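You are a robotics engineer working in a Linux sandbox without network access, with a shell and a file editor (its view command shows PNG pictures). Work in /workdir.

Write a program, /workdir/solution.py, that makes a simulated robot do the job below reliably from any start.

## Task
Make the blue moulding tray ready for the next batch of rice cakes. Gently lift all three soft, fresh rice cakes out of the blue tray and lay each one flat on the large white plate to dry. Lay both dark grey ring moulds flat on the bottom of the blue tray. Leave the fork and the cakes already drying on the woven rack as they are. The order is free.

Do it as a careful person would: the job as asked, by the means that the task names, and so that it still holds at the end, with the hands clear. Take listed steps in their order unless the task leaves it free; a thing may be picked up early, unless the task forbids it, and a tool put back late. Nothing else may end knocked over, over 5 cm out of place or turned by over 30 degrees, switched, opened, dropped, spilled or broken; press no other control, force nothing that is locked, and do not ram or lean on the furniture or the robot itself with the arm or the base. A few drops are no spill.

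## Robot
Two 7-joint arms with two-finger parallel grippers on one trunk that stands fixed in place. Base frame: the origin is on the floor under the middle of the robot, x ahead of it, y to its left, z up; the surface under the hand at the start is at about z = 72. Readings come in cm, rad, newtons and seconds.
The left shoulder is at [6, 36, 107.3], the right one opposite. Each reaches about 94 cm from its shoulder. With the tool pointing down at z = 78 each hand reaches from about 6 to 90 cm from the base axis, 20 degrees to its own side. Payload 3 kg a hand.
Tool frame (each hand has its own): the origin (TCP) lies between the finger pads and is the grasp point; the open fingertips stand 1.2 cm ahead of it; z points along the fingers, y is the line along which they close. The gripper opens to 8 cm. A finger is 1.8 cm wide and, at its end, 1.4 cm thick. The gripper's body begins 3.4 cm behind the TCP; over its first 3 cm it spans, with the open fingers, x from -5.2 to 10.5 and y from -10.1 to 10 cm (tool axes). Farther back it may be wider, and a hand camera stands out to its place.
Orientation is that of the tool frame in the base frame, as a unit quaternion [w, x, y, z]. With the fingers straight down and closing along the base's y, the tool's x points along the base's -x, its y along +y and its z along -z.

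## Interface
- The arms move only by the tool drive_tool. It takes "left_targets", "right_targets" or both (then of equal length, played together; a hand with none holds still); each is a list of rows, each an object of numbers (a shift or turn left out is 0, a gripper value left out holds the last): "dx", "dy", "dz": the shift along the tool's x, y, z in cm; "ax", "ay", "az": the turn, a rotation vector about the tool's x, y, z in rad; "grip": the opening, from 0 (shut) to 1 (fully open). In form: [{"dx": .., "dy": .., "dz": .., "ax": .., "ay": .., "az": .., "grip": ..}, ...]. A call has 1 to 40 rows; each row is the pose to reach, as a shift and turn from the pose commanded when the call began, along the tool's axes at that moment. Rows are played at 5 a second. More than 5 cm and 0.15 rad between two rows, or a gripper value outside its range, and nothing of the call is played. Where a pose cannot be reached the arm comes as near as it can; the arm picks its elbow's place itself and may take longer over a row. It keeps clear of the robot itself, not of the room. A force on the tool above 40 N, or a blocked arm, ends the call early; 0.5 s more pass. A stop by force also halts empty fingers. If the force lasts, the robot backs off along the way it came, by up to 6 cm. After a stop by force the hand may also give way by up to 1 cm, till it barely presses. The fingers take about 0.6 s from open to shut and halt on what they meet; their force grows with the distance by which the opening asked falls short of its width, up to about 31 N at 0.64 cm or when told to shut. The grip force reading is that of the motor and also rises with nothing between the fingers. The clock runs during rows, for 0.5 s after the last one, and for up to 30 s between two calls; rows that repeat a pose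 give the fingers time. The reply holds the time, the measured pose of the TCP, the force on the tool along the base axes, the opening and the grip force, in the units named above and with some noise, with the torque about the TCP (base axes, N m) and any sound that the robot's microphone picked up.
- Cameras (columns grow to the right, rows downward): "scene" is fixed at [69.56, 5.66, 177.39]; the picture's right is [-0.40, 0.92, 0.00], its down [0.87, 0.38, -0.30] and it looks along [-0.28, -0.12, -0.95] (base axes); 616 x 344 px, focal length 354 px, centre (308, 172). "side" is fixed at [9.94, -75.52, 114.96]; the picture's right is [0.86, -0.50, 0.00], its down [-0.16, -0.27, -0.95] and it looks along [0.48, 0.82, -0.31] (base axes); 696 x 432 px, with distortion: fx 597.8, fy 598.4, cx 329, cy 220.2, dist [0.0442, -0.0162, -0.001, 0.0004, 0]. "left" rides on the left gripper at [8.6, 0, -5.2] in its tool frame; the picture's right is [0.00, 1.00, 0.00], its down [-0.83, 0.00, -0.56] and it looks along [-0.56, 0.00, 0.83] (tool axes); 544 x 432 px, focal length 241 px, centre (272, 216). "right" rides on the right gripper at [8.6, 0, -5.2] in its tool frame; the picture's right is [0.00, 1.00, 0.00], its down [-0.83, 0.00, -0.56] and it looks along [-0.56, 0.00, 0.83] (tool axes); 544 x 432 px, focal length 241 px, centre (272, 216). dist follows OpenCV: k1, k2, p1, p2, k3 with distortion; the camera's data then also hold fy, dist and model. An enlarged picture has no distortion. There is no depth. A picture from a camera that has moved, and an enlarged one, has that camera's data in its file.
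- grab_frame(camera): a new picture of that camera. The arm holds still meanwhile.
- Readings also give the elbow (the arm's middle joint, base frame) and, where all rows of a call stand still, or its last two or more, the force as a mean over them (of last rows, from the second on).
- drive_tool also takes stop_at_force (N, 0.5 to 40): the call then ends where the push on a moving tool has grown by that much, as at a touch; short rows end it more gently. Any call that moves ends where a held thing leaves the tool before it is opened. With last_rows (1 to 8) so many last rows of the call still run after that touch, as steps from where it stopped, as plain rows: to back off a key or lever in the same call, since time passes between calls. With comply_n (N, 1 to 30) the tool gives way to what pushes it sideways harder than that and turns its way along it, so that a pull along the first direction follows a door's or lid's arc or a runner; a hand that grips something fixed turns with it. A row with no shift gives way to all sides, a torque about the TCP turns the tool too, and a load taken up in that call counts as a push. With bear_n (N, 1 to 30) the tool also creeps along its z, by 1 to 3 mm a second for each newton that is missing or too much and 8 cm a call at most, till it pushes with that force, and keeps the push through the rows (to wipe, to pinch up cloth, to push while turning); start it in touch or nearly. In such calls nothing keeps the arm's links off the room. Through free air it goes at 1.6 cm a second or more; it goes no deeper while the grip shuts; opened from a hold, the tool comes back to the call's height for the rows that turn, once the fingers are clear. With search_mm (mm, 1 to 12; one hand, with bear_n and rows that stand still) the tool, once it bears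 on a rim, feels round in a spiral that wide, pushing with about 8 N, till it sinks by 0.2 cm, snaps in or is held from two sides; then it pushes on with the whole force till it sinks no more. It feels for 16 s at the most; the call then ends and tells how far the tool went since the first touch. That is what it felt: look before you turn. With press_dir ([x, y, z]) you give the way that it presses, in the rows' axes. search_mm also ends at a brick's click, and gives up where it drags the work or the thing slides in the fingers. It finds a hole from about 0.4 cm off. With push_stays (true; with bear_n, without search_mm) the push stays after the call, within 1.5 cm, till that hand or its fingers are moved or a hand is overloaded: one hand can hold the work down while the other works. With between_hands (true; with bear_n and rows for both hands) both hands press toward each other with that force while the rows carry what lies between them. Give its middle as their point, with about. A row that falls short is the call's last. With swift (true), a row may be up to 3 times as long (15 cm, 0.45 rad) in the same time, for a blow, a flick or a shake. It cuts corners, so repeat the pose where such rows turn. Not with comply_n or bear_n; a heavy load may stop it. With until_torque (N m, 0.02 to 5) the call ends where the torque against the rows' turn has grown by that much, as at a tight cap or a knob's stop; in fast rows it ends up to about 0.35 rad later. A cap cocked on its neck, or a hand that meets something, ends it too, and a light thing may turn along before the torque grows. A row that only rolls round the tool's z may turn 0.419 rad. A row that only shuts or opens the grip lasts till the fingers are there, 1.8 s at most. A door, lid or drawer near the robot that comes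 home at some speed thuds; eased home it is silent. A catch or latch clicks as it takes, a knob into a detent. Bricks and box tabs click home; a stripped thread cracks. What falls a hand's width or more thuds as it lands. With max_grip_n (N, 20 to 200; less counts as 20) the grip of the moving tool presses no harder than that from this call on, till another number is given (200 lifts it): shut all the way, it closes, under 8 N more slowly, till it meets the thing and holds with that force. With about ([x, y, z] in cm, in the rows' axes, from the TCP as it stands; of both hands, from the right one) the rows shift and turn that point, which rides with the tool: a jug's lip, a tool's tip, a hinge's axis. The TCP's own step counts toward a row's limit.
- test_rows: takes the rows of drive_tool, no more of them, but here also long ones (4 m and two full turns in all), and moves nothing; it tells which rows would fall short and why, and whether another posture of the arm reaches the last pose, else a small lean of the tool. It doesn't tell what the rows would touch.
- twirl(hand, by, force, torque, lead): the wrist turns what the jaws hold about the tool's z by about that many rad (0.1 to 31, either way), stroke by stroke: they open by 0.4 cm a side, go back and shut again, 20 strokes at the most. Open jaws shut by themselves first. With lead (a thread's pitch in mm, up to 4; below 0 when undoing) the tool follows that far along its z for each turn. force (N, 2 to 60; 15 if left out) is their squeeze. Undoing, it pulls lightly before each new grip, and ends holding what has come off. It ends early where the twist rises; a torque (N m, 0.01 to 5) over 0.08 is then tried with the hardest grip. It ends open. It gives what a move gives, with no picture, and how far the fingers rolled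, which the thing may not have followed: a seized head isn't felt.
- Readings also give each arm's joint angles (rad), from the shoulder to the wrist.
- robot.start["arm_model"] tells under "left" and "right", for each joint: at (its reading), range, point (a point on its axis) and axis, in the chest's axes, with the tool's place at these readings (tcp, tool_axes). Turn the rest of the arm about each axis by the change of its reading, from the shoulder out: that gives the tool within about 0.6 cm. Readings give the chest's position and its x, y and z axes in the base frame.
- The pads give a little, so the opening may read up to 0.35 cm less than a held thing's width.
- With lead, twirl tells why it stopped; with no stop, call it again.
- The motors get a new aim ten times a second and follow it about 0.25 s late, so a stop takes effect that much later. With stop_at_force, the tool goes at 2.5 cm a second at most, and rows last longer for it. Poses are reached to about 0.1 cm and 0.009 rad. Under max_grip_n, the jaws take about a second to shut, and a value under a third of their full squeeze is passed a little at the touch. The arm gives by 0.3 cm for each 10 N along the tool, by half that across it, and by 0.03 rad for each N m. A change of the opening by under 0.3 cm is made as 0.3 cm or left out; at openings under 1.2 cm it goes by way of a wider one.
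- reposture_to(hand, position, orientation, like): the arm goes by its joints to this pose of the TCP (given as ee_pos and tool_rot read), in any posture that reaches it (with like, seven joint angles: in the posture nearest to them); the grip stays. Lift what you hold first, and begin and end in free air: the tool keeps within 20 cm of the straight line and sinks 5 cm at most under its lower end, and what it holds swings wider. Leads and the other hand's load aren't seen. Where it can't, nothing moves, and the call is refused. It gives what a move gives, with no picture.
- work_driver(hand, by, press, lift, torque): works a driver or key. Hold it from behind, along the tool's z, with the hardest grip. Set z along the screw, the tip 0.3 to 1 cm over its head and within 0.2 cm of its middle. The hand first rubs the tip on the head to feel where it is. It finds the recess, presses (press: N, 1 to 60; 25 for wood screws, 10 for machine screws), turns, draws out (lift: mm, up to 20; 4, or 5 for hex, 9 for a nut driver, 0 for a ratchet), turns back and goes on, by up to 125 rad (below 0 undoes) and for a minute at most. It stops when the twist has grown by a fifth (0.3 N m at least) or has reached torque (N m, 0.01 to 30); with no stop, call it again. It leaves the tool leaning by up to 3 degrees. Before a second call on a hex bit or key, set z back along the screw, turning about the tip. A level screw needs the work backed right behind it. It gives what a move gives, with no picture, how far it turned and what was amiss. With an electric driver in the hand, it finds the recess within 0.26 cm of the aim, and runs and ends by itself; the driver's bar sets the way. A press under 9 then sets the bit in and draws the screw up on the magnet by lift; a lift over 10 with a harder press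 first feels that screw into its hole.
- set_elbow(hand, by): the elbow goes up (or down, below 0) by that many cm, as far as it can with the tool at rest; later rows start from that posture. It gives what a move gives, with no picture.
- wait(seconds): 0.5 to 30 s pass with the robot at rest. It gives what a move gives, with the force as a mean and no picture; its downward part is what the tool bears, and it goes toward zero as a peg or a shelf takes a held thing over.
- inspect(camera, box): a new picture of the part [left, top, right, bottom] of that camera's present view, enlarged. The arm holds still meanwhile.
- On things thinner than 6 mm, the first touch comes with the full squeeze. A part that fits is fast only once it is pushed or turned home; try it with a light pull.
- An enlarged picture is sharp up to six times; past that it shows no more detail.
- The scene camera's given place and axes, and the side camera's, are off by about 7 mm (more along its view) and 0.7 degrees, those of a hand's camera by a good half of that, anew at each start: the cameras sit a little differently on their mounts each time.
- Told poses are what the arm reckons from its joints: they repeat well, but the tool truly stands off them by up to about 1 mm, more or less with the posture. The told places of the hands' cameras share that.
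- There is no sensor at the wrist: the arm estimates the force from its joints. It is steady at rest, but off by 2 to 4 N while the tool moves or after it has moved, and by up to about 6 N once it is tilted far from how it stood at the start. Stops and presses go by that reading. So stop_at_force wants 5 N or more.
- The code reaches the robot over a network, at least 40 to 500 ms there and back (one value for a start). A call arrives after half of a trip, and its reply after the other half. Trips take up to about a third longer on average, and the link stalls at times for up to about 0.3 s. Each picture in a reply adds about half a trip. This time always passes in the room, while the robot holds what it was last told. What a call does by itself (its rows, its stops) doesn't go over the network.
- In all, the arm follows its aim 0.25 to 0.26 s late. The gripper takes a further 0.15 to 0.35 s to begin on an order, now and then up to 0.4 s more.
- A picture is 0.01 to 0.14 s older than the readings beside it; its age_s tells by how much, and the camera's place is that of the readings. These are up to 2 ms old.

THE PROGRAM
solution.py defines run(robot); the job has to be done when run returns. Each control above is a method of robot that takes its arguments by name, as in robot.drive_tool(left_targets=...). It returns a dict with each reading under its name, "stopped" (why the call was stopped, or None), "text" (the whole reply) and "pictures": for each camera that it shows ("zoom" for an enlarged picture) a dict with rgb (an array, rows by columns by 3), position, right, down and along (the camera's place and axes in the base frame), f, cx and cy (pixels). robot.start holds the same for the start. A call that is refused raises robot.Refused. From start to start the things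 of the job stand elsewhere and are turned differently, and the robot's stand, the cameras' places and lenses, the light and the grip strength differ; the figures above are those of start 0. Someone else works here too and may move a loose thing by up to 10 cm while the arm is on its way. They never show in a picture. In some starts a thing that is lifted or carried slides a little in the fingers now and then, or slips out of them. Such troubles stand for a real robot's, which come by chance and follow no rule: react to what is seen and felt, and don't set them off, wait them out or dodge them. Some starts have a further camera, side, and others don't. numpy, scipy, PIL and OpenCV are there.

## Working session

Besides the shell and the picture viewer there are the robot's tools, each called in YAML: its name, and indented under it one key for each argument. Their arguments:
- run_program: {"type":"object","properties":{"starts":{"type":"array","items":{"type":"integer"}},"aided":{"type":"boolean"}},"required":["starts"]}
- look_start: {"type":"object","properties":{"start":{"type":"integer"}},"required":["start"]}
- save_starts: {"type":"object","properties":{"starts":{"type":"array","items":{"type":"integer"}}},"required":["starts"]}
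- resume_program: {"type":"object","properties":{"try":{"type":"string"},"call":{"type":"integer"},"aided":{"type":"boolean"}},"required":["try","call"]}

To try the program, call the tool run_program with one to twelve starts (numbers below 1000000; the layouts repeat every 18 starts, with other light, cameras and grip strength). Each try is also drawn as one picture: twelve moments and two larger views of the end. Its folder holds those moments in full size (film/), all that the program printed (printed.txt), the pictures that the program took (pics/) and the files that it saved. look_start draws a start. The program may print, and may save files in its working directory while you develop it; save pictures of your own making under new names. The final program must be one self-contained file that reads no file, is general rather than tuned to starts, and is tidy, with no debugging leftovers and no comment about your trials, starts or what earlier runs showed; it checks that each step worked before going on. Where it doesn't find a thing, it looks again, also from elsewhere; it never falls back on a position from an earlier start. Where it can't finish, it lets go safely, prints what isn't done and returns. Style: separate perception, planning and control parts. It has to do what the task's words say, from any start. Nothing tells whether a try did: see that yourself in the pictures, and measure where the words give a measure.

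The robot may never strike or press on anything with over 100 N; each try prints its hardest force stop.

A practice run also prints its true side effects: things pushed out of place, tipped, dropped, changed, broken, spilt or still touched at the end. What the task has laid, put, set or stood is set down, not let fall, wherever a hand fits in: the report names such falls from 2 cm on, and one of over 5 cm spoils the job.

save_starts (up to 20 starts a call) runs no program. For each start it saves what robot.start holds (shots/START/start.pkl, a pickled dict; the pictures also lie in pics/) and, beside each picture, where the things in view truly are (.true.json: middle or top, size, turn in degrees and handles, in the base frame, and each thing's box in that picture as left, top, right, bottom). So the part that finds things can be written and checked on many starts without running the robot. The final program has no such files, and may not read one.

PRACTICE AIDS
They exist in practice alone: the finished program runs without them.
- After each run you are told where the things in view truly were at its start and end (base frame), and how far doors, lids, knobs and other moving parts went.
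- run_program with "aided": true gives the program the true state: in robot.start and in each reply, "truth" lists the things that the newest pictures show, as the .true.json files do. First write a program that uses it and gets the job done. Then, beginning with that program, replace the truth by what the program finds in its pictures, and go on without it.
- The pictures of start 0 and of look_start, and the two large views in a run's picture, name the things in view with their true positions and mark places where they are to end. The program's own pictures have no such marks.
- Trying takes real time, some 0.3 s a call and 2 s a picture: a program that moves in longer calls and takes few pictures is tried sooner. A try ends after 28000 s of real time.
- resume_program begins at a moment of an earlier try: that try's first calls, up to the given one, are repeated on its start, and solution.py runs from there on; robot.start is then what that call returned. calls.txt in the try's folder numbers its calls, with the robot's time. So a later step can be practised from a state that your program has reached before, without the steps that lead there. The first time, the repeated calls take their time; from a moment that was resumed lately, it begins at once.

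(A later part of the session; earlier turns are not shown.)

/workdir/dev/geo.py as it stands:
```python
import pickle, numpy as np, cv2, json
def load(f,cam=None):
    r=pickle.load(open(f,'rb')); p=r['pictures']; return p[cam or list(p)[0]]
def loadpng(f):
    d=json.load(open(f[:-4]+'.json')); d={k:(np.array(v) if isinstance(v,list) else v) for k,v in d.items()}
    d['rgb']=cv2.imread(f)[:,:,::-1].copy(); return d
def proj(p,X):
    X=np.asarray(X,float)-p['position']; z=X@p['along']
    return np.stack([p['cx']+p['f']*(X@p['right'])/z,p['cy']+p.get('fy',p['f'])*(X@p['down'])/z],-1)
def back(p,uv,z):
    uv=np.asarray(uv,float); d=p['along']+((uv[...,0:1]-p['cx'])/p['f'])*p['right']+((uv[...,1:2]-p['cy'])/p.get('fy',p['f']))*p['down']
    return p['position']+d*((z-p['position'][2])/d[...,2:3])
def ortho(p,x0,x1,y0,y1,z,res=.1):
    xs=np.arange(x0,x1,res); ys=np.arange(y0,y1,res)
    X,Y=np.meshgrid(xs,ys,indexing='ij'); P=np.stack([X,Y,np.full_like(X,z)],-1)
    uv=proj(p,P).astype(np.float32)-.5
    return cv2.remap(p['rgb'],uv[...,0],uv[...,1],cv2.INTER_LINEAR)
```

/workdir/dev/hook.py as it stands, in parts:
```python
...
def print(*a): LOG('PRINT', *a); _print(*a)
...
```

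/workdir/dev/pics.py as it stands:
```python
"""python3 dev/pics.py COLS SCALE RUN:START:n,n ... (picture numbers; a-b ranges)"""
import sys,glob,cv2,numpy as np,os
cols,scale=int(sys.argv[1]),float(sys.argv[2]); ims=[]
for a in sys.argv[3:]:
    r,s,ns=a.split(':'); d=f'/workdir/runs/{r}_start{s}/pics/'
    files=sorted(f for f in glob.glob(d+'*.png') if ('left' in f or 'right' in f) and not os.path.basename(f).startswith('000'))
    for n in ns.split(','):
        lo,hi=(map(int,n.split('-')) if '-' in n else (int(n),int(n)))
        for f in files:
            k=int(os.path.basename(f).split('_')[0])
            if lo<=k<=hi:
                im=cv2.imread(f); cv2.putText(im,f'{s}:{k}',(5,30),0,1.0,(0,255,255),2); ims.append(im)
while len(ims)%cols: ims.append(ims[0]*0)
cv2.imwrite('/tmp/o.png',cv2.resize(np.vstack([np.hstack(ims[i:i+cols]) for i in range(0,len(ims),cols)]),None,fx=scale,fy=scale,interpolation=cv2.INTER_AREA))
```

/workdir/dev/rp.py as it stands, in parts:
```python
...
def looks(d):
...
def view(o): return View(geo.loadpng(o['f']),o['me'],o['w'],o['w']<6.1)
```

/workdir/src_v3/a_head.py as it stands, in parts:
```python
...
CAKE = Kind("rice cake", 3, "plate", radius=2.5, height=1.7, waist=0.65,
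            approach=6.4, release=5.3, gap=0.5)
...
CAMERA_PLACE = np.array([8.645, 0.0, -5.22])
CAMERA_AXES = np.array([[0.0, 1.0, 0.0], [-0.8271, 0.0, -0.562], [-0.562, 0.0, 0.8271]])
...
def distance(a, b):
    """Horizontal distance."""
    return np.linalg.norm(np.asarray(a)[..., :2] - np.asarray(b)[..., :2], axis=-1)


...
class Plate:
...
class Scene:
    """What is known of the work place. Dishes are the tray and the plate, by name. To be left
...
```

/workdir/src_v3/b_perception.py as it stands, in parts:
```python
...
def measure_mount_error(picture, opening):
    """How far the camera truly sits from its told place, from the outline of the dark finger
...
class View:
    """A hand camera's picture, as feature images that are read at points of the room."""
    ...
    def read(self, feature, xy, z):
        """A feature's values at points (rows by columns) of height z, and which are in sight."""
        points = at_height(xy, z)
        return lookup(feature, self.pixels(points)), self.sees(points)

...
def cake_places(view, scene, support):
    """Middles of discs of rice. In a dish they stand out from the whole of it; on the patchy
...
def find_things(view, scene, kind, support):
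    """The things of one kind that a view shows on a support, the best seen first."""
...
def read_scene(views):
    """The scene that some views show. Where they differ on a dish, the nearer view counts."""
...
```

run_program:
  starts: [81,96,97]
  aided: true

```text
start 81: the program ran to its end; ended at 178 s after 163 calls; force stops 0; side effects: none; picture: runs/029_start81/film.png
truly, at the start (base frame, cm): fresh rice cake middle [33.3, -3.2, 73.0]; dinner plate middle [69.7, -4.9, 73.4], turned -76.0 degrees; fresh rice cake middle [39.4, -5.2, 73.0]; fresh rice cake middle [38.7, 5.1, 73.0]; ring mould middle [58.4, 19.2, 72.6], turned -161.0 degrees; blue tray top [33.9, 2.0, 72.3], turned -89.0 degrees; ring mould middle [75.0, 19.3, 72.8], turned -147.0 degrees; drying rice cake middle [55.7, 28.1, 72.7], turned 67.0 degrees; drying rice cake middle [62.0, 28.6, 72.7], turned 154.0 degrees; drying rice cake middle [55.6, 34.0, 72.7], turned -154.0 degrees; drying rice cake middle [62.1, 34.2, 72.7], turned -110.0 degrees; drying rice cake middle [67.4, 28.7, 72.8], turned -113.0 degrees; drying rice cake middle [49.4, 29.3, 72.7], turned -82.0 degrees; drying rice cake middle [67.3, 33.9, 72.8], turned -97.0 degrees; drying rice cake middle [49.2, 35.1, 72.7], turned 144.0 degrees; drying rice cake middle [62.0, 39.6, 72.7], turned -11.0 degrees
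truly, at the end (base frame, cm): fresh rice cake middle [67.6, -1.6, 73.4]; dinner plate middle [69.7, -4.9, 73.4], turned -76.0 degrees; fresh rice cake middle [67.8, -8.0, 73.4]; fresh rice cake middle [73.6, -4.9, 73.5]; ring mould middle [58.4, 19.2, 72.6], turned -161.0 degrees; blue tray top [34.1, 2.3, 72.3], turned -89.0 degrees; ring mould middle [75.0, 19.3, 72.8], turned -147.0 degrees; drying rice cake middle [62.4, 46.7, 72.7], turned -29.0 degrees; drying rice cake middle [56.4, 46.4, 72.7], turned 97.0 degrees; drying rice cake middle [62.0, 39.6, 72.7], turned -11.0 degrees; drying rice cake middle [55.3, 40.2, 72.7], turned -164.0 degrees; drying rice cake middle [67.8, 46.8, 72.7], turned -161.0 degrees; drying rice cake middle [57.3, 52.5, 72.7], turned -69.0 degrees; drying rice cake middle [62.9, 52.7, 72.7], turned -148.0 degrees; drying rice cake middle [67.3, 39.2, 72.8], turned 6.0 degrees; drying rice cake middle [50.0, 46.6, 72.8], turned 173.0 degrees
one 6.4 1.4:3.78 3.80 3.79 3.93 4.09 4.09 4.09 4.09 4.09 4.09 4.00 4.00 4.00 4.00 4.00 4.00 4.00 4.00 4.00 4.00 4.00 | t 4.4 3.98 sag -0.23 -0.27 [ 0. -0.  0.]
two 4.49 1.4:4.02 4.01 4.01 4.01 4.01 4.01 4.01 4.01 4.01 4.01 4.01 4.01 4.01 4.01 4.01 4.01 4.01 4.01 4.01 4.01 4.01 | t 4.4 4.02 sag -0.21 -0.28 [ 2.1 -0.   0. ]
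ramp 6.4 2.2:3.83 3.83 3.83 3.83 3.83 3.83 3.83 3.83 3.83 3.82 3.82 3.82 3.82 3.82 3.82 3.82 3.82 3.82 3.82 3.82 3.82 | t 5.2 3.83 sag -0.18 -0.25 [ 2.55 -0.1   0.  ]

start 96: the program ran to its end; ended at 144 s after 150 calls; force stops 0; side effects: fresh cake was dropped, not set down; fresh rice cake was let fall 5 cm into its place; picture: runs/029_start96/film.png
truly, at the start (base frame, cm): fresh rice cake middle [33.3, -13.2, 73.0]; dinner plate middle [69.9, -15.5, 73.4], turned 49.0 degrees; fresh rice cake middle [39.4, -15.2, 73.0]; fresh rice cake middle [38.7, -4.9, 73.0]; ring mould middle [60.5, 9.3, 72.6], turned -169.0 degrees; blue tray top [33.8, -8.0, 72.3], turned -89.0 degrees; ring mould middle [69.6, 9.1, 72.6], turned 162.0 degrees; drying rice cake middle [49.4, 19.3, 72.7], turned -82.0 degrees; drying rice cake middle [49.2, 25.1, 72.7], turned 144.0 degrees; drying rice cake middle [55.7, 18.1, 72.7], turned 67.0 degrees; drying rice cake middle [55.6, 24.0, 72.7], turned -154.0 degrees; drying rice cake middle [43.5, 20.5, 72.8], turned 43.0 degrees; drying rice cake middle [44.0, 26.1, 72.7], turned -156.0 degrees; drying rice cake middle [49.0, 30.9, 72.7], turned -48.0 degrees; drying rice cake middle [55.3, 30.2, 72.7], turned -164.0 degrees; drying rice cake middle [62.0, 18.6, 72.7], turned 154.0 degrees
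truly, at the end (base frame, cm): fresh rice cake middle [33.3, -13.2, 73.0]; dinner plate middle [69.9, -15.5, 73.4], turned 49.0 degrees; fresh rice cake middle [39.4, -15.3, 73.0]; fresh rice cake middle [37.8, -3.0, 73.0]; ring mould middle [60.5, 9.3, 72.6], turned -169.0 degrees; blue tray top [33.8, -8.0, 72.3], turned -89.0 degrees; ring mould middle [69.6, 9.1, 72.6], turned 162.0 degrees; drying rice cake middle [61.7, 48.3, 72.8], turned 67.0 degrees; drying rice cake middle [57.3, 42.5, 72.7], turned -69.0 degrees; drying rice cake middle [62.9, 42.7, 72.7], turned -148.0 degrees; drying rice cake middle [55.4, 48.3, 72.7], turned 142.0 degrees; drying rice cake middle [67.1, 48.1, 72.7], turned 179.0 degrees; drying rice cake middle [68.1, 42.0, 72.8], turned -69.0 degrees; drying rice cake middle [62.4, 36.7, 72.7], turned -29.0 degrees; drying rice cake middle [56.4, 36.4, 72.7], turned 97.0 degrees; drying rice cake middle [50.9, 42.8, 72.7], turned -121.0 degrees
ramp 6.4 2.9:4.05 5.48 5.47 5.47 5.48 5.47 5.47 5.47 5.48 5.48 5.47 5.48 5.47 5.48 5.48 5.47 5.47 5.47 5.48 5.47 5.47 | t 5.4 4.05 sag -0.20 -7.21 [ 0. -0.  0.]
the rice cake slipped out of the hand
one 6.38 1.3:3.98 5.38 5.37 5.38 5.39 5.39 5.38 5.38 5.38 5.39 5.38 5.39 5.39 5.38 5.39 5.38 5.39 5.38 5.38 5.38 5.38 | t 3.9 3.98 sag -1.88 -7.42 [ 0. -0.  0.]
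the rice cake slipped out of the hand
two 4.49 1.3:3.98 5.42 5.42 5.42 5.41 5.41 5.41 5.41 5.41 5.41 5.42 5.41 5.42 5.41 5.42 5.42 5.42 5.41 5.42 5.41 5.41 | t 3.8 3.98 sag -1.83 -7.18 [ 0. -0.  0.]
the rice cake slipped out of the hand

start 97: the program ran to its end; ended at 197 s after 163 calls; force stops 0; side effects: none; picture: runs/029_start97/film.png
truly, at the start (base frame, cm): fresh rice cake middle [34.8, -12.6, 73.0]; dinner plate middle [74.4, -12.3, 73.5], turned 6.0 degrees; fresh rice cake middle [40.9, -14.5, 73.0]; fresh rice cake middle [40.0, -4.1, 73.0]; ring mould middle [54.3, -1.3, 72.6], turned -174.0 degrees; blue tray top [35.2, -7.3, 72.3], turned -88.0 degrees; ring mould middle [71.8, 10.6, 72.6], turned -89.0 degrees; drying rice cake middle [55.7, 18.1, 72.7], turned 67.0 degrees; drying rice cake middle [62.0, 18.6, 72.7], turned 154.0 degrees; drying rice cake middle [49.4, 19.3, 72.7], turned -82.0 degrees; drying rice cake middle [55.6, 24.0, 72.7], turned -154.0 degrees; drying rice cake middle [67.4, 18.7, 72.8], turned -113.0 degrees; drying rice cake middle [62.1, 24.2, 72.7], turned -110.0 degrees; drying rice cake middle [49.2, 25.1, 72.7], turned 144.0 degrees; drying rice cake middle [43.5, 20.5, 72.8], turned 43.0 degrees; drying rice cake middle [67.3, 23.9, 72.8], turned -97.0 degrees
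truly, at the end (base frame, cm): fresh rice cake middle [72.3, -9.0, 73.4]; dinner plate middle [74.4, -12.3, 73.5], turned 6.0 degrees; fresh rice cake middle [72.3, -15.3, 73.4]; fresh rice cake middle [78.0, -12.1, 73.6]; ring mould middle [54.3, -1.3, 72.6], turned -174.0 degrees; blue tray top [35.3, -7.2, 72.3], turned -88.0 degrees; ring mould middle [71.8, 10.6, 72.6], turned -89.0 degrees; drying rice cake middle [61.7, 48.3, 72.8], turned 67.0 degrees; drying rice cake middle [62.9, 42.7, 72.7], turned -148.0 degrees; drying rice cake middle [57.3, 42.5, 72.7], turned -69.0 degrees; drying rice cake middle [55.4, 48.3, 72.7], turned 142.0 degrees; drying rice cake middle [67.1, 48.1, 72.7], turned 179.0 degrees; drying rice cake middle [68.1, 42.0, 72.8], turned -69.0 degrees; drying rice cake middle [62.4, 36.7, 72.7], turned -29.0 degrees; drying rice cake middle [56.4, 36.4, 72.7], turned 97.0 degrees; drying rice cake middle [55.8, 53.7, 72.8], turned 58.0 degrees
one 6.41 1.7:4.01 11.45 11.12 10.81 11.27 10.63 11.93 10.99 11.79 11.58 11.17 10.93 11.96 14.22 11.48 12.38 10.92 11.89 11.14 11.80 11.02 | t 8.2 4.01 sag -0.26 -0.22 [ 0. -0.  0.]
two 4.52 1.4:3.92 98.56 98.51 98.28 98.60 96.78 98.14 97.92 96.63 97.67 96.55 97.87 89.97 97.55 98.48 97.76 98.76 97.78 96.01 98.24 97.86 | t 7.5 3.92 sag -0.11 -0.20 [-1.05 -0.    0.  ]
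ramp 6.41 2.5:3.94 3.98 3.98 3.98 3.98 3.97 3.98 3.97 3.98 3.97 3.97 3.98 3.97 3.97 3.97 3.98 3.98 3.98 3.97 3.97 3.97 | t 8.8 3.94 sag -0.35 -0.31 [ 2.55 -0.1   0.  ]
```

```bash
cd /workdir; grep -v "plan_\|read_scene\|observe\|measure_mount" runs/029_start96/log.txt | cut -c1-135 | sed -n 1,32p; sed -n 36,56p runs/029_start96/calls.txt; ls runs/029_start96/pics/*.png | xargs -n1 basename | head -40 | tr '\n' ' '
```

```text
1 t 2.8 l 11  [60.0, 44.96, 104.98] [-0.  0. -0.] F [0.2, -1.9, -0.1] w 8.01 0.0 J [ 0.02  0.02 -0.18  2.1   0.01  1.02 -0.17]  
2 t 5.7 r 12  [63.07, -2.96, 105.92] [-0.  -0.1 -0. ] F [0.3, -1.9, 1.1] w 8.01 0.0 J [ 0.31  0.42  0.25  1.52 -0.05  1.3   0.56]  
3 LOOK right [('fresh', [33.3, -13.2, 73.0]), ('dinne', [69.9, -15.5, 73.4]), ('fresh', [39.4, -15.2, 73.0]), ('fresh', [38.7, -4.9, 73
4 t 8.4 r 9  [41.38, -5.04, 104.16] [ 0.   -0.35  0.  ] F [1.4, -0.3, 0.5] w 8.01 0.1 J [ 0.31 -0.04  0.32  2.16  0.23  1.31  0.55]  
5 LOOK right [('fresh', [33.3, -13.2, 73.0]), ('dinne', [69.9, -15.5, 73.4]), ('fresh', [39.4, -15.2, 73.0]), ('fresh', [38.7, -4.9, 73
6 t 13.0 r 9  [38.18, -5.01, 80.78] [ 0. -0. -0.] F [0.3, -0.3, 0.3] w 8.01 0.0 J [ 0.47  0.28  0.26  2.56 -0.22  0.33  0.92]  
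7 LOOK right [('fresh', [33.3, -13.2, 73.0]), ('dinne', [69.9, -15.5, 73.4]), ('fresh', [39.4, -15.2, 73.0]), ('fresh', [38.7, -4.9, 73
8 t 14.7 r 4  [38.61, -4.97, 80.81] [-0. -0.  0.] F [-0.1, -0.6, 0.5] w 8.01 0.0 J [ 0.47  0.29  0.25  2.55 -0.22  0.32  0.92]  
9 t 15.9 r 1  [38.61, -4.97, 80.82] [-0. -0.  0.] F [-0.1, -0.7, 0.6] w 4.0 0.0 J [ 0.47  0.28  0.25  2.55 -0.22  0.32  0.92]  
10 t 18.2 r 1  [38.62, -4.97, 80.82] [-0. -0.  0.] F [-0.2, -0.7, 0.5] w 4.99 0.0 J [ 0.47  0.28  0.25  2.55 -0.22  0.32  0.92]  
11 t 20.3 r 1  [38.61, -4.97, 80.82] [-0. -0.  0.] F [-0.1, -0.8, 0.6] w 6.4 0.2 J [ 0.47  0.28  0.25  2.55 -0.22  0.32  0.92]  
12 t 21.7 r 4  [38.52, -4.91, 80.81] [-0. -0.  0.] F [0.5, -1.0, -0.7] w 6.4 0.1 J [ 0.47  0.28  0.25  2.55 -0.22  0.32  0.93]  
13 t 25.5 r 16 {'stop_at_force': 10} [38.41, -4.98, 74.77] [ 0.01 -0.    0.  ] F [0.3, -0.2, 1.1] w 6.4 0.1 J [ 0.57  0.47  0.13  2.5  
14 t 28.4 r 16 {'stop_at_force': 5} [38.52, -4.95, 73.52] [ 0.01 -0.    0.  ] F [0.1, -0.6, 1.1] w 6.4 0.0 J [ 0.59  0.51  0.11  2.48 -
15 t 36.3 r 7  [38.49, -4.87, 75.42] [ 0.  0. -0.] F [-0.2, 0.6, -0.7] w 4.05 0.2 J [ 0.57  0.45  0.13  2.5  -0.32  0.2   1.  ]  
16 t 38.7 r 6  [38.49, -4.96, 80.83] [-0.    0.   -0.01] F [0.5, 0.3, -0.4] w 3.98 0.1 J [ 0.49  0.28  0.23  2.55 -0.22  0.32  0.93]  
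17 t 44.8 r 24  [73.53, -15.1, 80.64] [ 0.   -0.01  0.  ] F [0.0, 0.0, 0.7] w 3.98 0.1 J [ 0.18  0.84  0.15  1.52 -0.15  0.8   0.38]  
18 LOOK right [('fresh', [33.3, -13.3, 73.0]), ('dinne', [69.9, -15.5, 73.4]), ('fresh', [39.4, -15.3, 73.0]), ('fresh', [37.8, -3.0, 7
grain 0.06
19 t 47.3 r 9  [73.53, -15.14, 83.15] [ 0.   -0.01  0.  ] F [0.8, -0.7, -0.7] w 3.98 0.0 J [ 0.17  0.79  0.15  1.53 -0.14  0.84  0.38] 
20 t 48.7 r 4  [73.54, -15.14, 83.16] [ 0.   -0.01  0.  ] F [0.6, -0.7, -0.7] w 3.98 0.1 J [ 0.17  0.79  0.15  1.53 -0.14  0.84  0.38] 
21 t 50.1 r 1  [73.54, -15.14, 83.16] [ 0.   -0.01  0.  ] F [0.7, -0.7, -0.7] w 7.99 0.1 J [ 0.17  0.79  0.15  1.53 -0.14  0.84  0.38] 
22 t 52.6 r 10  [62.88, -3.01, 105.99] [ 0.   -0.09  0.  ] F [0.4, -0.1, -0.9] w 7.99 0.1 J [ 0.3   0.41  0.25  1.54 -0.05  1.29  0.56]
23 LOOK right [('fresh', [33.3, -13.3, 73.0]), ('dinne', [69.9, -15.5, 73.4]), ('fresh', [39.4, -15.3, 73.0]), ('fresh', [37.8, -3.0, 7
24 t 55.3 r 9  [41.41, -4.98, 104.2] [ 0.   -0.35  0.  ] F [1.2, -0.6, -0.3] w 7.99 0.2 J [ 0.31 -0.04  0.33  2.15  0.23  1.32  0.54]  
25 LOOK right [('fresh', [33.3, -13.3, 73.0]), ('dinne', [69.9, -15.5, 73.4]), ('fresh', [39.4, -15.3, 73.0]), ('fresh', [37.8, -3.0, 7
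26 t 59.9 r 9  [37.44, -3.12, 80.78] [ 0.   -0.01  0.  ] F [0.2, -0.2, 0.8] w 7.99 0.0 J [ 0.5   0.3   0.27  2.53 -0.23  0.34  0.97]  
27 LOOK right [('fresh', [33.3, -13.3, 73.0]), ('dinne', [69.9, -15.5, 73.4]), ('fresh', [39.4, -15.3, 73.0]), ('fresh', [37.8, -3.0, 7
28 t 61.5 r 4  [37.69, -3.07, 80.79] [-0.   -0.   -0.01] F [0.3, -0.2, 0.3] w 7.99 0.0 J [ 0.51  0.3   0.26  2.52 -0.24  0.34  0.98]  
29 t 62.7 r 1  [37.7, -3.07, 80.78] [-0.   -0.   -0.01] F [0.2, -0.2, 0.3] w 3.98 0.0 J [ 0.51  0.3   0.26  2.52 -0.24  0.34  0.98]  
30 t 65.0 r 1  [37.7, -3.07, 80.78] [-0.   -0.   -0.01] F [0.4, -0.2, 0.3] w 4.99 0.1 J [ 0.51  0.3   0.26  2.52 -0.24  0.34  0.98]  
31 t 67.3 r 1  [37.69, -3.07, 80.78] [-0.   -0.   -0.01] F [0.2, -0.2, 0.3] w 6.38 0.1 J [ 0.51  0.3   0.26  2.52 -0.24  0.34  0.98]  
36 32.8 s grab_frame
37 32.9 s grab_frame
38 33.0 s grab_frame
39 33.1 s grab_frame
40 33.2 s grab_frame
41 34.3 s wait
42 36.3 s drive_tool
43 36.4 s grab_frame
44 38.7 s drive_tool
45 38.7 s grab_frame
46 44.8 s drive_tool
47 44.9 s grab_frame
48 47.3 s drive_tool
49 48.7 s drive_tool
50 50.1 s drive_tool
51 52.6 s drive_tool
52 52.7 s grab_frame
53 55.3 s drive_tool
54 55.3 s grab_frame
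55 59.9 s drive_tool
56 60.0 s grab_frame
000_left.png 000_right.png 000_scene.png 000_side.png 004_right.png 006_right.png 009_right.png 013_right.png 017_right.png 023_right.png 026_right.png 027_right.png 028_right.png 029_right.png 030_right.png 031_right.png 032_right.png 033_right.png 034_right.png 035_right.png 036_right.png 037_right.png 038_right.png 039_right.png 040_right.png 041_right.png 042_right.png 043_right.png 044_right.png 045_right.png 049_right.png 051_right.png 054_right.png 060_right.png 063_right.png 065_right.png 070_right.png 073_right.png 080_right.png 082_right.png xargs: basename: terminated by signal 13
```

```bash
cd /workdir; python3 dev/pics.py 4 0.8 029:96:23,45,49,51,65,70,73,80
```

```text
(no output)
```

View /tmp/o.png

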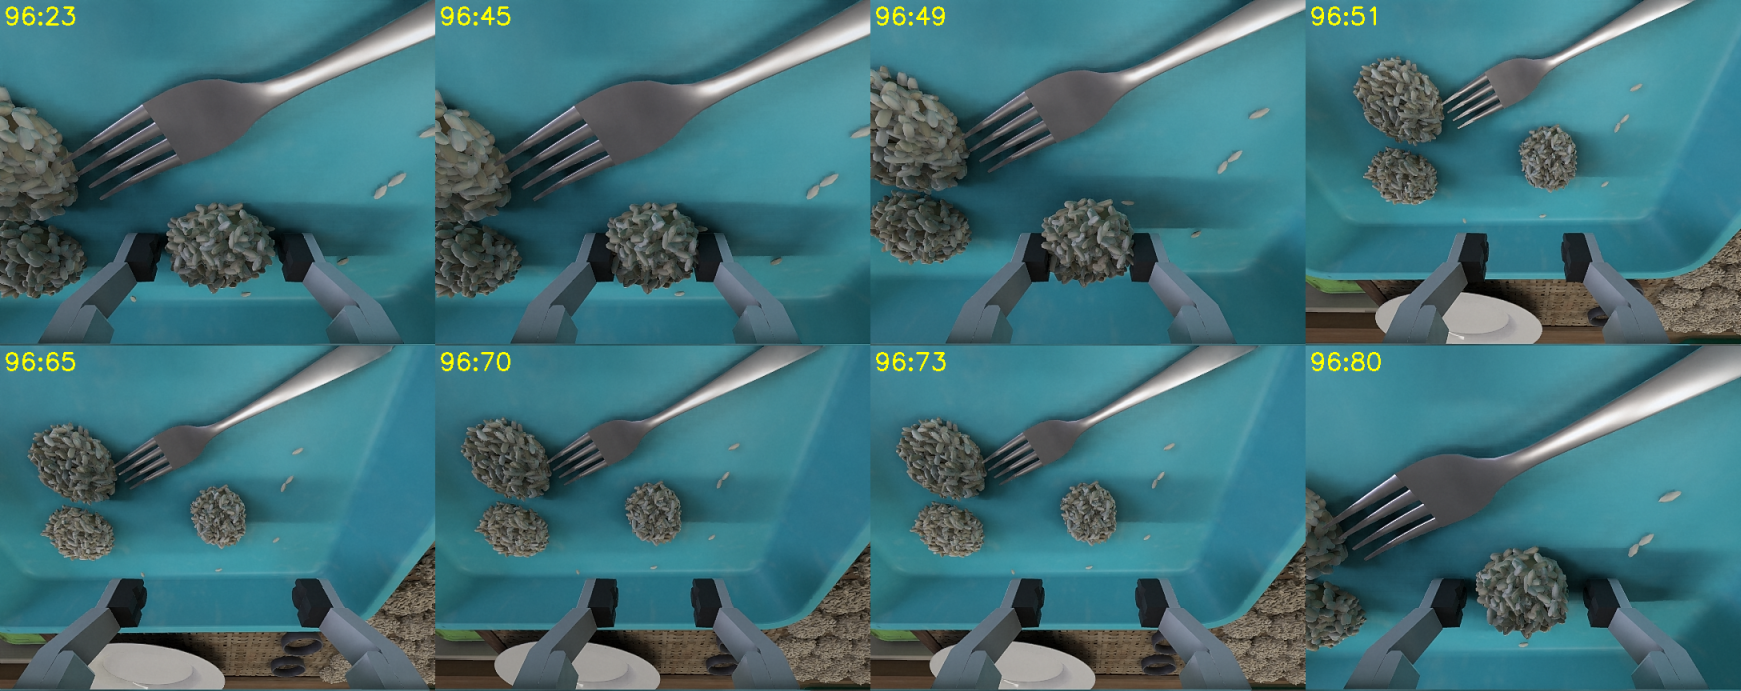

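```bash
cd /workdir; cat > /tmp/t.py <<'E'
exec(open('/workdir/dev/rp.py').read())
d='/workdir/runs/024_start94/pics/'
me=measure_mount_error(geo.loadpng(d+'003_right.png'),8.0)[0]; print(me)
V=lambda n,w=8.0:View(geo.loadpng(d+'%03d_right.png'%n),me,w,w<6)
def tcp(v):
    R=(CAMERA_AXES.T@v.axes).T
    a=Rotation.from_matrix(R*[-1,1,-1]).as_euler('ZYX')*[1,-1,1]
    return v.picture['position']-R@CAMERA_PLACE,a
for pair in ((86,89),(118,120),(141,143),(164,167)):
    s=read_scene([V(n) for n in pair]); print(pair,s.dishes['plate'],[(t.kind.name[:4],t.support,t.xy,round(t.match,2)) for t in s.things if t.kind is CAKE])
s=read_scene([V(86),V(89)])
for n in (83,106,115,122,132,145,156):
    v=V(n,4.0 if n in(106,132,156) else 8.0); print(n,*tcp(v),[(t.xy,round(t.match,2)) for t in find_things(v,s,CAKE,'plate')],cake_places(v,s,'plate'))
E
python3 /tmp/t.py; python3 dev/pics.py 3 1.0 024:94:106,115,118,122,132,134
```

```text
[ 0.05  0.53 -0.43]Traceback (most recent call last):
  File "/tmp/t.py", line 10, in <module>
    s=read_scene([V(n) for n in pair]); print(pair,s.dishes['plate'],[(t.kind.name[:4],t.support,t.xy,round(t.match,2)) for t in s.things if t.kind is CAKE])
                  ~^^^
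  File "/tmp/t.py", line 4, in <lambda>
    V=lambda n,w=8.0:View(geo.loadpng(d+'%03d_right.png'%n),me,w,w<6)
                          ~~~~~~~~~~~^^^^^^^^^^^^^^^^^^^^^^
  File "/workdir/dev/geo.py", line 5, in loadpng
    d=json.load(open(f[:-4]+'.json')); d={k:(np.array(v) if isinstance(v,list) else v) for k,v in d.items()}
                ~~~~^^^^^^^^^^^^^^^^
FileNotFoundError: [Errno 2] No such file or directory: '/workdir/runs/024_start94/pics/086_right.json'
```

View /tmp/o.png

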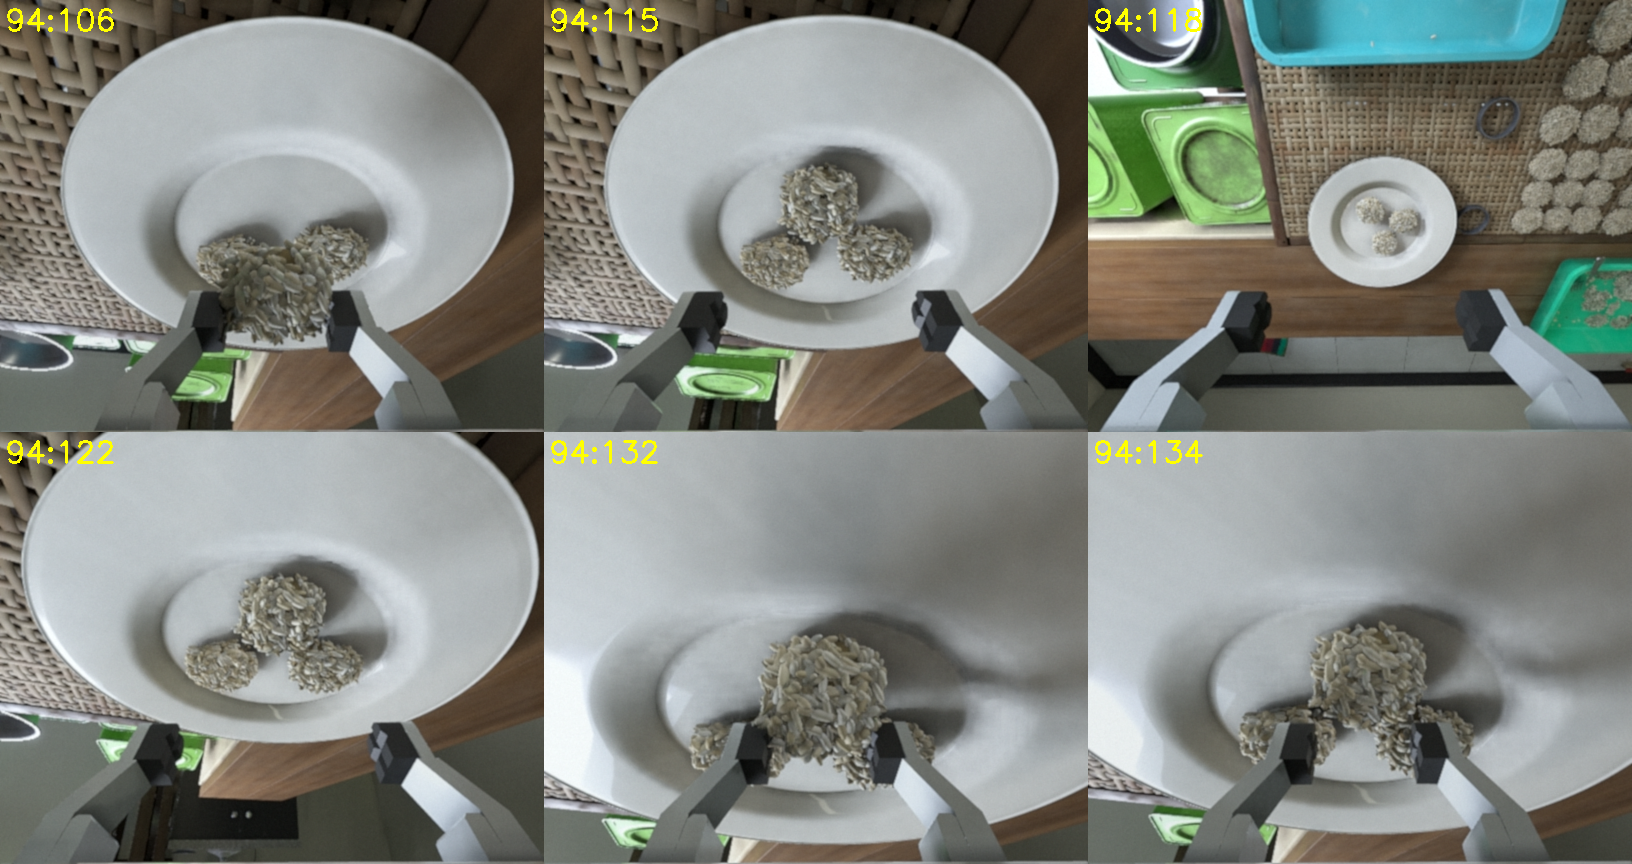

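```bash
cd /workdir; cat > /tmp/t.py <<'E'
exec(open('/workdir/dev/rp.py').read())
d='/workdir/runs/024_start94/pics/'
F=lambda n:glob.glob(d+'%03d_*.png'%n)[0]
ME={}
for f in sorted(glob.glob(d+'*.png'))[4:]:
    s='left' if 'left' in f else 'right'
    if s not in ME: ME[s]=measure_mount_error(geo.loadpng(f),8.0)[0]; print(f,ME[s])
V=lambda n,w=8.0:View(geo.loadpng(F(n)),ME['left' if 'left' in F(n) else 'right'],w,w<6)
def tcp(v):
    R=(CAMERA_AXES.T@v.axes).T
    a=Rotation.from_matrix(R*[-1,1,-1]).as_euler('ZYX')*[1,-1,1]
    return v.picture['position']-R@CAMERA_PLACE,a
for pair in ((86,89),(118,120),(141,143),(164,167)):
    s=read_scene([V(n) for n in pair]); print(pair,s.dishes['plate'],[(t.kind.name[:4],t.support,t.xy,round(t.match,2)) for t in s.things if t.kind is CAKE])
s=read_scene([V(86),V(89)])
for n in (83,91,101,106,115,122,132,145,156):
    v=V(n,4.0 if n in(106,132,156) else 8.0); print(n,F(n)[-9:],*tcp(v),[(t.xy,round(t.match,2)) for t in find_things(v,s,CAKE,'plate')],cake_places(v,s,'plate'))
E
python3 /tmp/t.py
```

```text
/workdir/runs/024_start94/pics/003_right.png [ 0.05  0.53 -0.43]
/workdir/runs/024_start94/pics/052_left.png [ 0.07 -0.16 -0.08]
(86, 89) Plate(xy=array([78.27,  0.81])) [('rice', 'tray', array([44.39, -5.4 ]), np.float64(1.0)), ('rice', 'plate', array([74.93, -1.23]), np.float64(0.94)), ('rice', 'plate', array([82.38,  1.79]), np.float64(0.79))]
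(118, 120) Plate(xy=array([78.27,  0.82])) [('rice', 'plate', array([74.93, -1.23]), np.float64(0.85)), ('rice', 'plate', array([76.91,  4.65]), np.float64(0.69)), ('rice', 'plate', array([82.28,  1.87]), np.float64(0.69))]
(141, 143) Plate(xy=array([78.22,  0.86])) [('rice', 'plate', array([74.98, -1.1 ]), np.float64(0.81)), ('rice', 'plate', array([82.52,  1.82]), np.float64(0.77)), ('rice', 'plate', array([77.49,  4.54]), np.float64(0.67))]
(164, 167) Plate(xy=array([78.21,  0.81])) [('rice', 'plate', array([81.28,  1.59]), np.float64(0.81)), ('rice', 'plate', array([74.94, -1.23]), np.float64(0.79)), ('rice', 'plate', array([77.9 ,  3.01]), np.float64(0.62))]
83 _left.png [75.05 -1.1  80.73] [-2.55  0.    0.  ] [(array([75.14, -1.02]), np.float64(0.98)), (array([82.09,  1.63]), np.float64(0.88))] [array([74.87, -1.19]), array([82.07,  1.81]), array([71.87, -3.19])]
91 _left.png [44.27 -5.34 80.78] [-0.6  0.1  0. ] [] []
101 _left.png [44.48 -5.39 74.78] [-0.6  0.1  0. ] [] []
106 _left.png [77.08  4.98 80.87] [-1.35  0.1   0.  ] [] [array([83.67,  3.61]), array([71.27, -1.99])]
115 _left.png [77.16  4.97 80.83] [-1.35  0.1  -0.  ] [(array([82.29,  1.46]), np.float64(0.83)), (array([75.16, -1.61]), np.float64(0.75))] [array([82.27,  2.01]), array([74.47, -2.99]), array([77.67,  4.01]), array([75.87,  0.41])]
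122 _left.png [76.94  4.76 80.82] [-1.2  0.3 -0. ] [(array([82.33,  1.29]), np.float64(0.83)), (array([75.05, -1.99]), np.float64(0.77))] [array([82.27,  2.01]), array([74.67, -2.59]), array([77.67,  3.81]), array([75.27,  1.01]), array([83.47, -1.39])]
132 _left.png [77.73  3.62 75.33] [-1.2  0.1  0. ] [] []
145 _left.png [77.5   4.51 80.84] [-1.35  0.    0.  ] [(array([82.23,  1.39]), np.float64(0.9)), (array([75.15, -1.14]), np.float64(0.88))] [array([82.27,  1.81]), array([77.87,  4.01]), array([75.07, -1.39])]
156 _left.png [77.67  3.79 75.62] [-1.65 -0.   -0.  ] [] []
```

```bash
cd /workdir; cat > dev/ev_close.py <<'E'
"""close looks at the plate after a release: error against truth by match"""
exec(open('/workdir/dev/rp.py').read())
rows=[]
for d in sorted(glob.glob('/workdir/runs/01[012]_*')+glob.glob('/workdir/runs/02[26]_*')):
    try: L=looks(d)
    except Exception as e: print(d,e); continue
    for o in L:
        pl=[c for n,c in o['truth'] if n=='dinne']
        if not pl or o['w']<7.8: continue
        cakes=[np.array(c[:2]) for n,c in o['truth'] if n=='fresh' and distance(c,pl[0])<9]
        if len(cakes)<2: continue
        v=view(o)
        if o['z']>100: 
            if distance(v.position,pl[0])>40: continue
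            kind='far'
        elif distance(v.position,pl[0])<16: kind='near'
        else: continue
        s=Scene({'plate':Plate(np.array(pl[0][:2]))})
        ts=find_things(v,s,CAKE,'plate')
        R=(CAMERA_AXES.T@v.axes).T; tcp=v.picture['position']-R@CAMERA_PLACE
        for c in (cakes if kind=='far' else [min(cakes,key=lambda c:distance(c,tcp))]):
            t=min(ts,key=lambda t:distance(t.xy,c),default=None)
            e=distance(t.xy,c) if t else 9
            rows.append((kind,len(cakes),e if e<2 else np.nan,t.match if e<2 else np.nan,d[-11:],o['n']))
for kind in ('far','near'):
  for n in (2,3):
    r=[x for x in rows if x[:2]==(kind,n)]; e=np.array([x[2] for x in r]); m=np.array([x[3] for x in r])
    print(kind,n,len(r),'missed',np.isnan(e).sum(),'err p50/90/max',np.nanpercentile(e,[50,90,100]),'match p0/10/50',np.nanpercentile(m,[0,10,50]))
print([(x[4],x[5],round(float(x[2]),2),round(float(x[3]),2)) for x in rows if x[0]=='near' and not x[2]<0.45])
E
time python3 dev/ev_close.py
```

```text
far 2 106 missed 0 err p50/90/max [0.37 0.72 1.07] match p0/10/50 [0.65 0.77 0.9 ]
far 3 423 missed 4 err p50/90/max [0.29 0.55 1.31] match p0/10/50 [0.62 0.75 0.88]
near 2 30 missed 0 err p50/90/max [0.15 0.39 0.6 ] match p0/10/50 [0.85 0.91 0.96]
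near 3 29 missed 0 err p50/90/max [0.15 0.32 0.46] match p0/10/50 [0.77 0.83 0.9 ]
[('011_start44', 53, 0.6, 0.85), ('026_start81', 80, 0.46, 0.83), ('026_start94', 80, 0.46, 0.88)]
real	0m23.831s
user	0m23.042s
sys	0m0.467s
```

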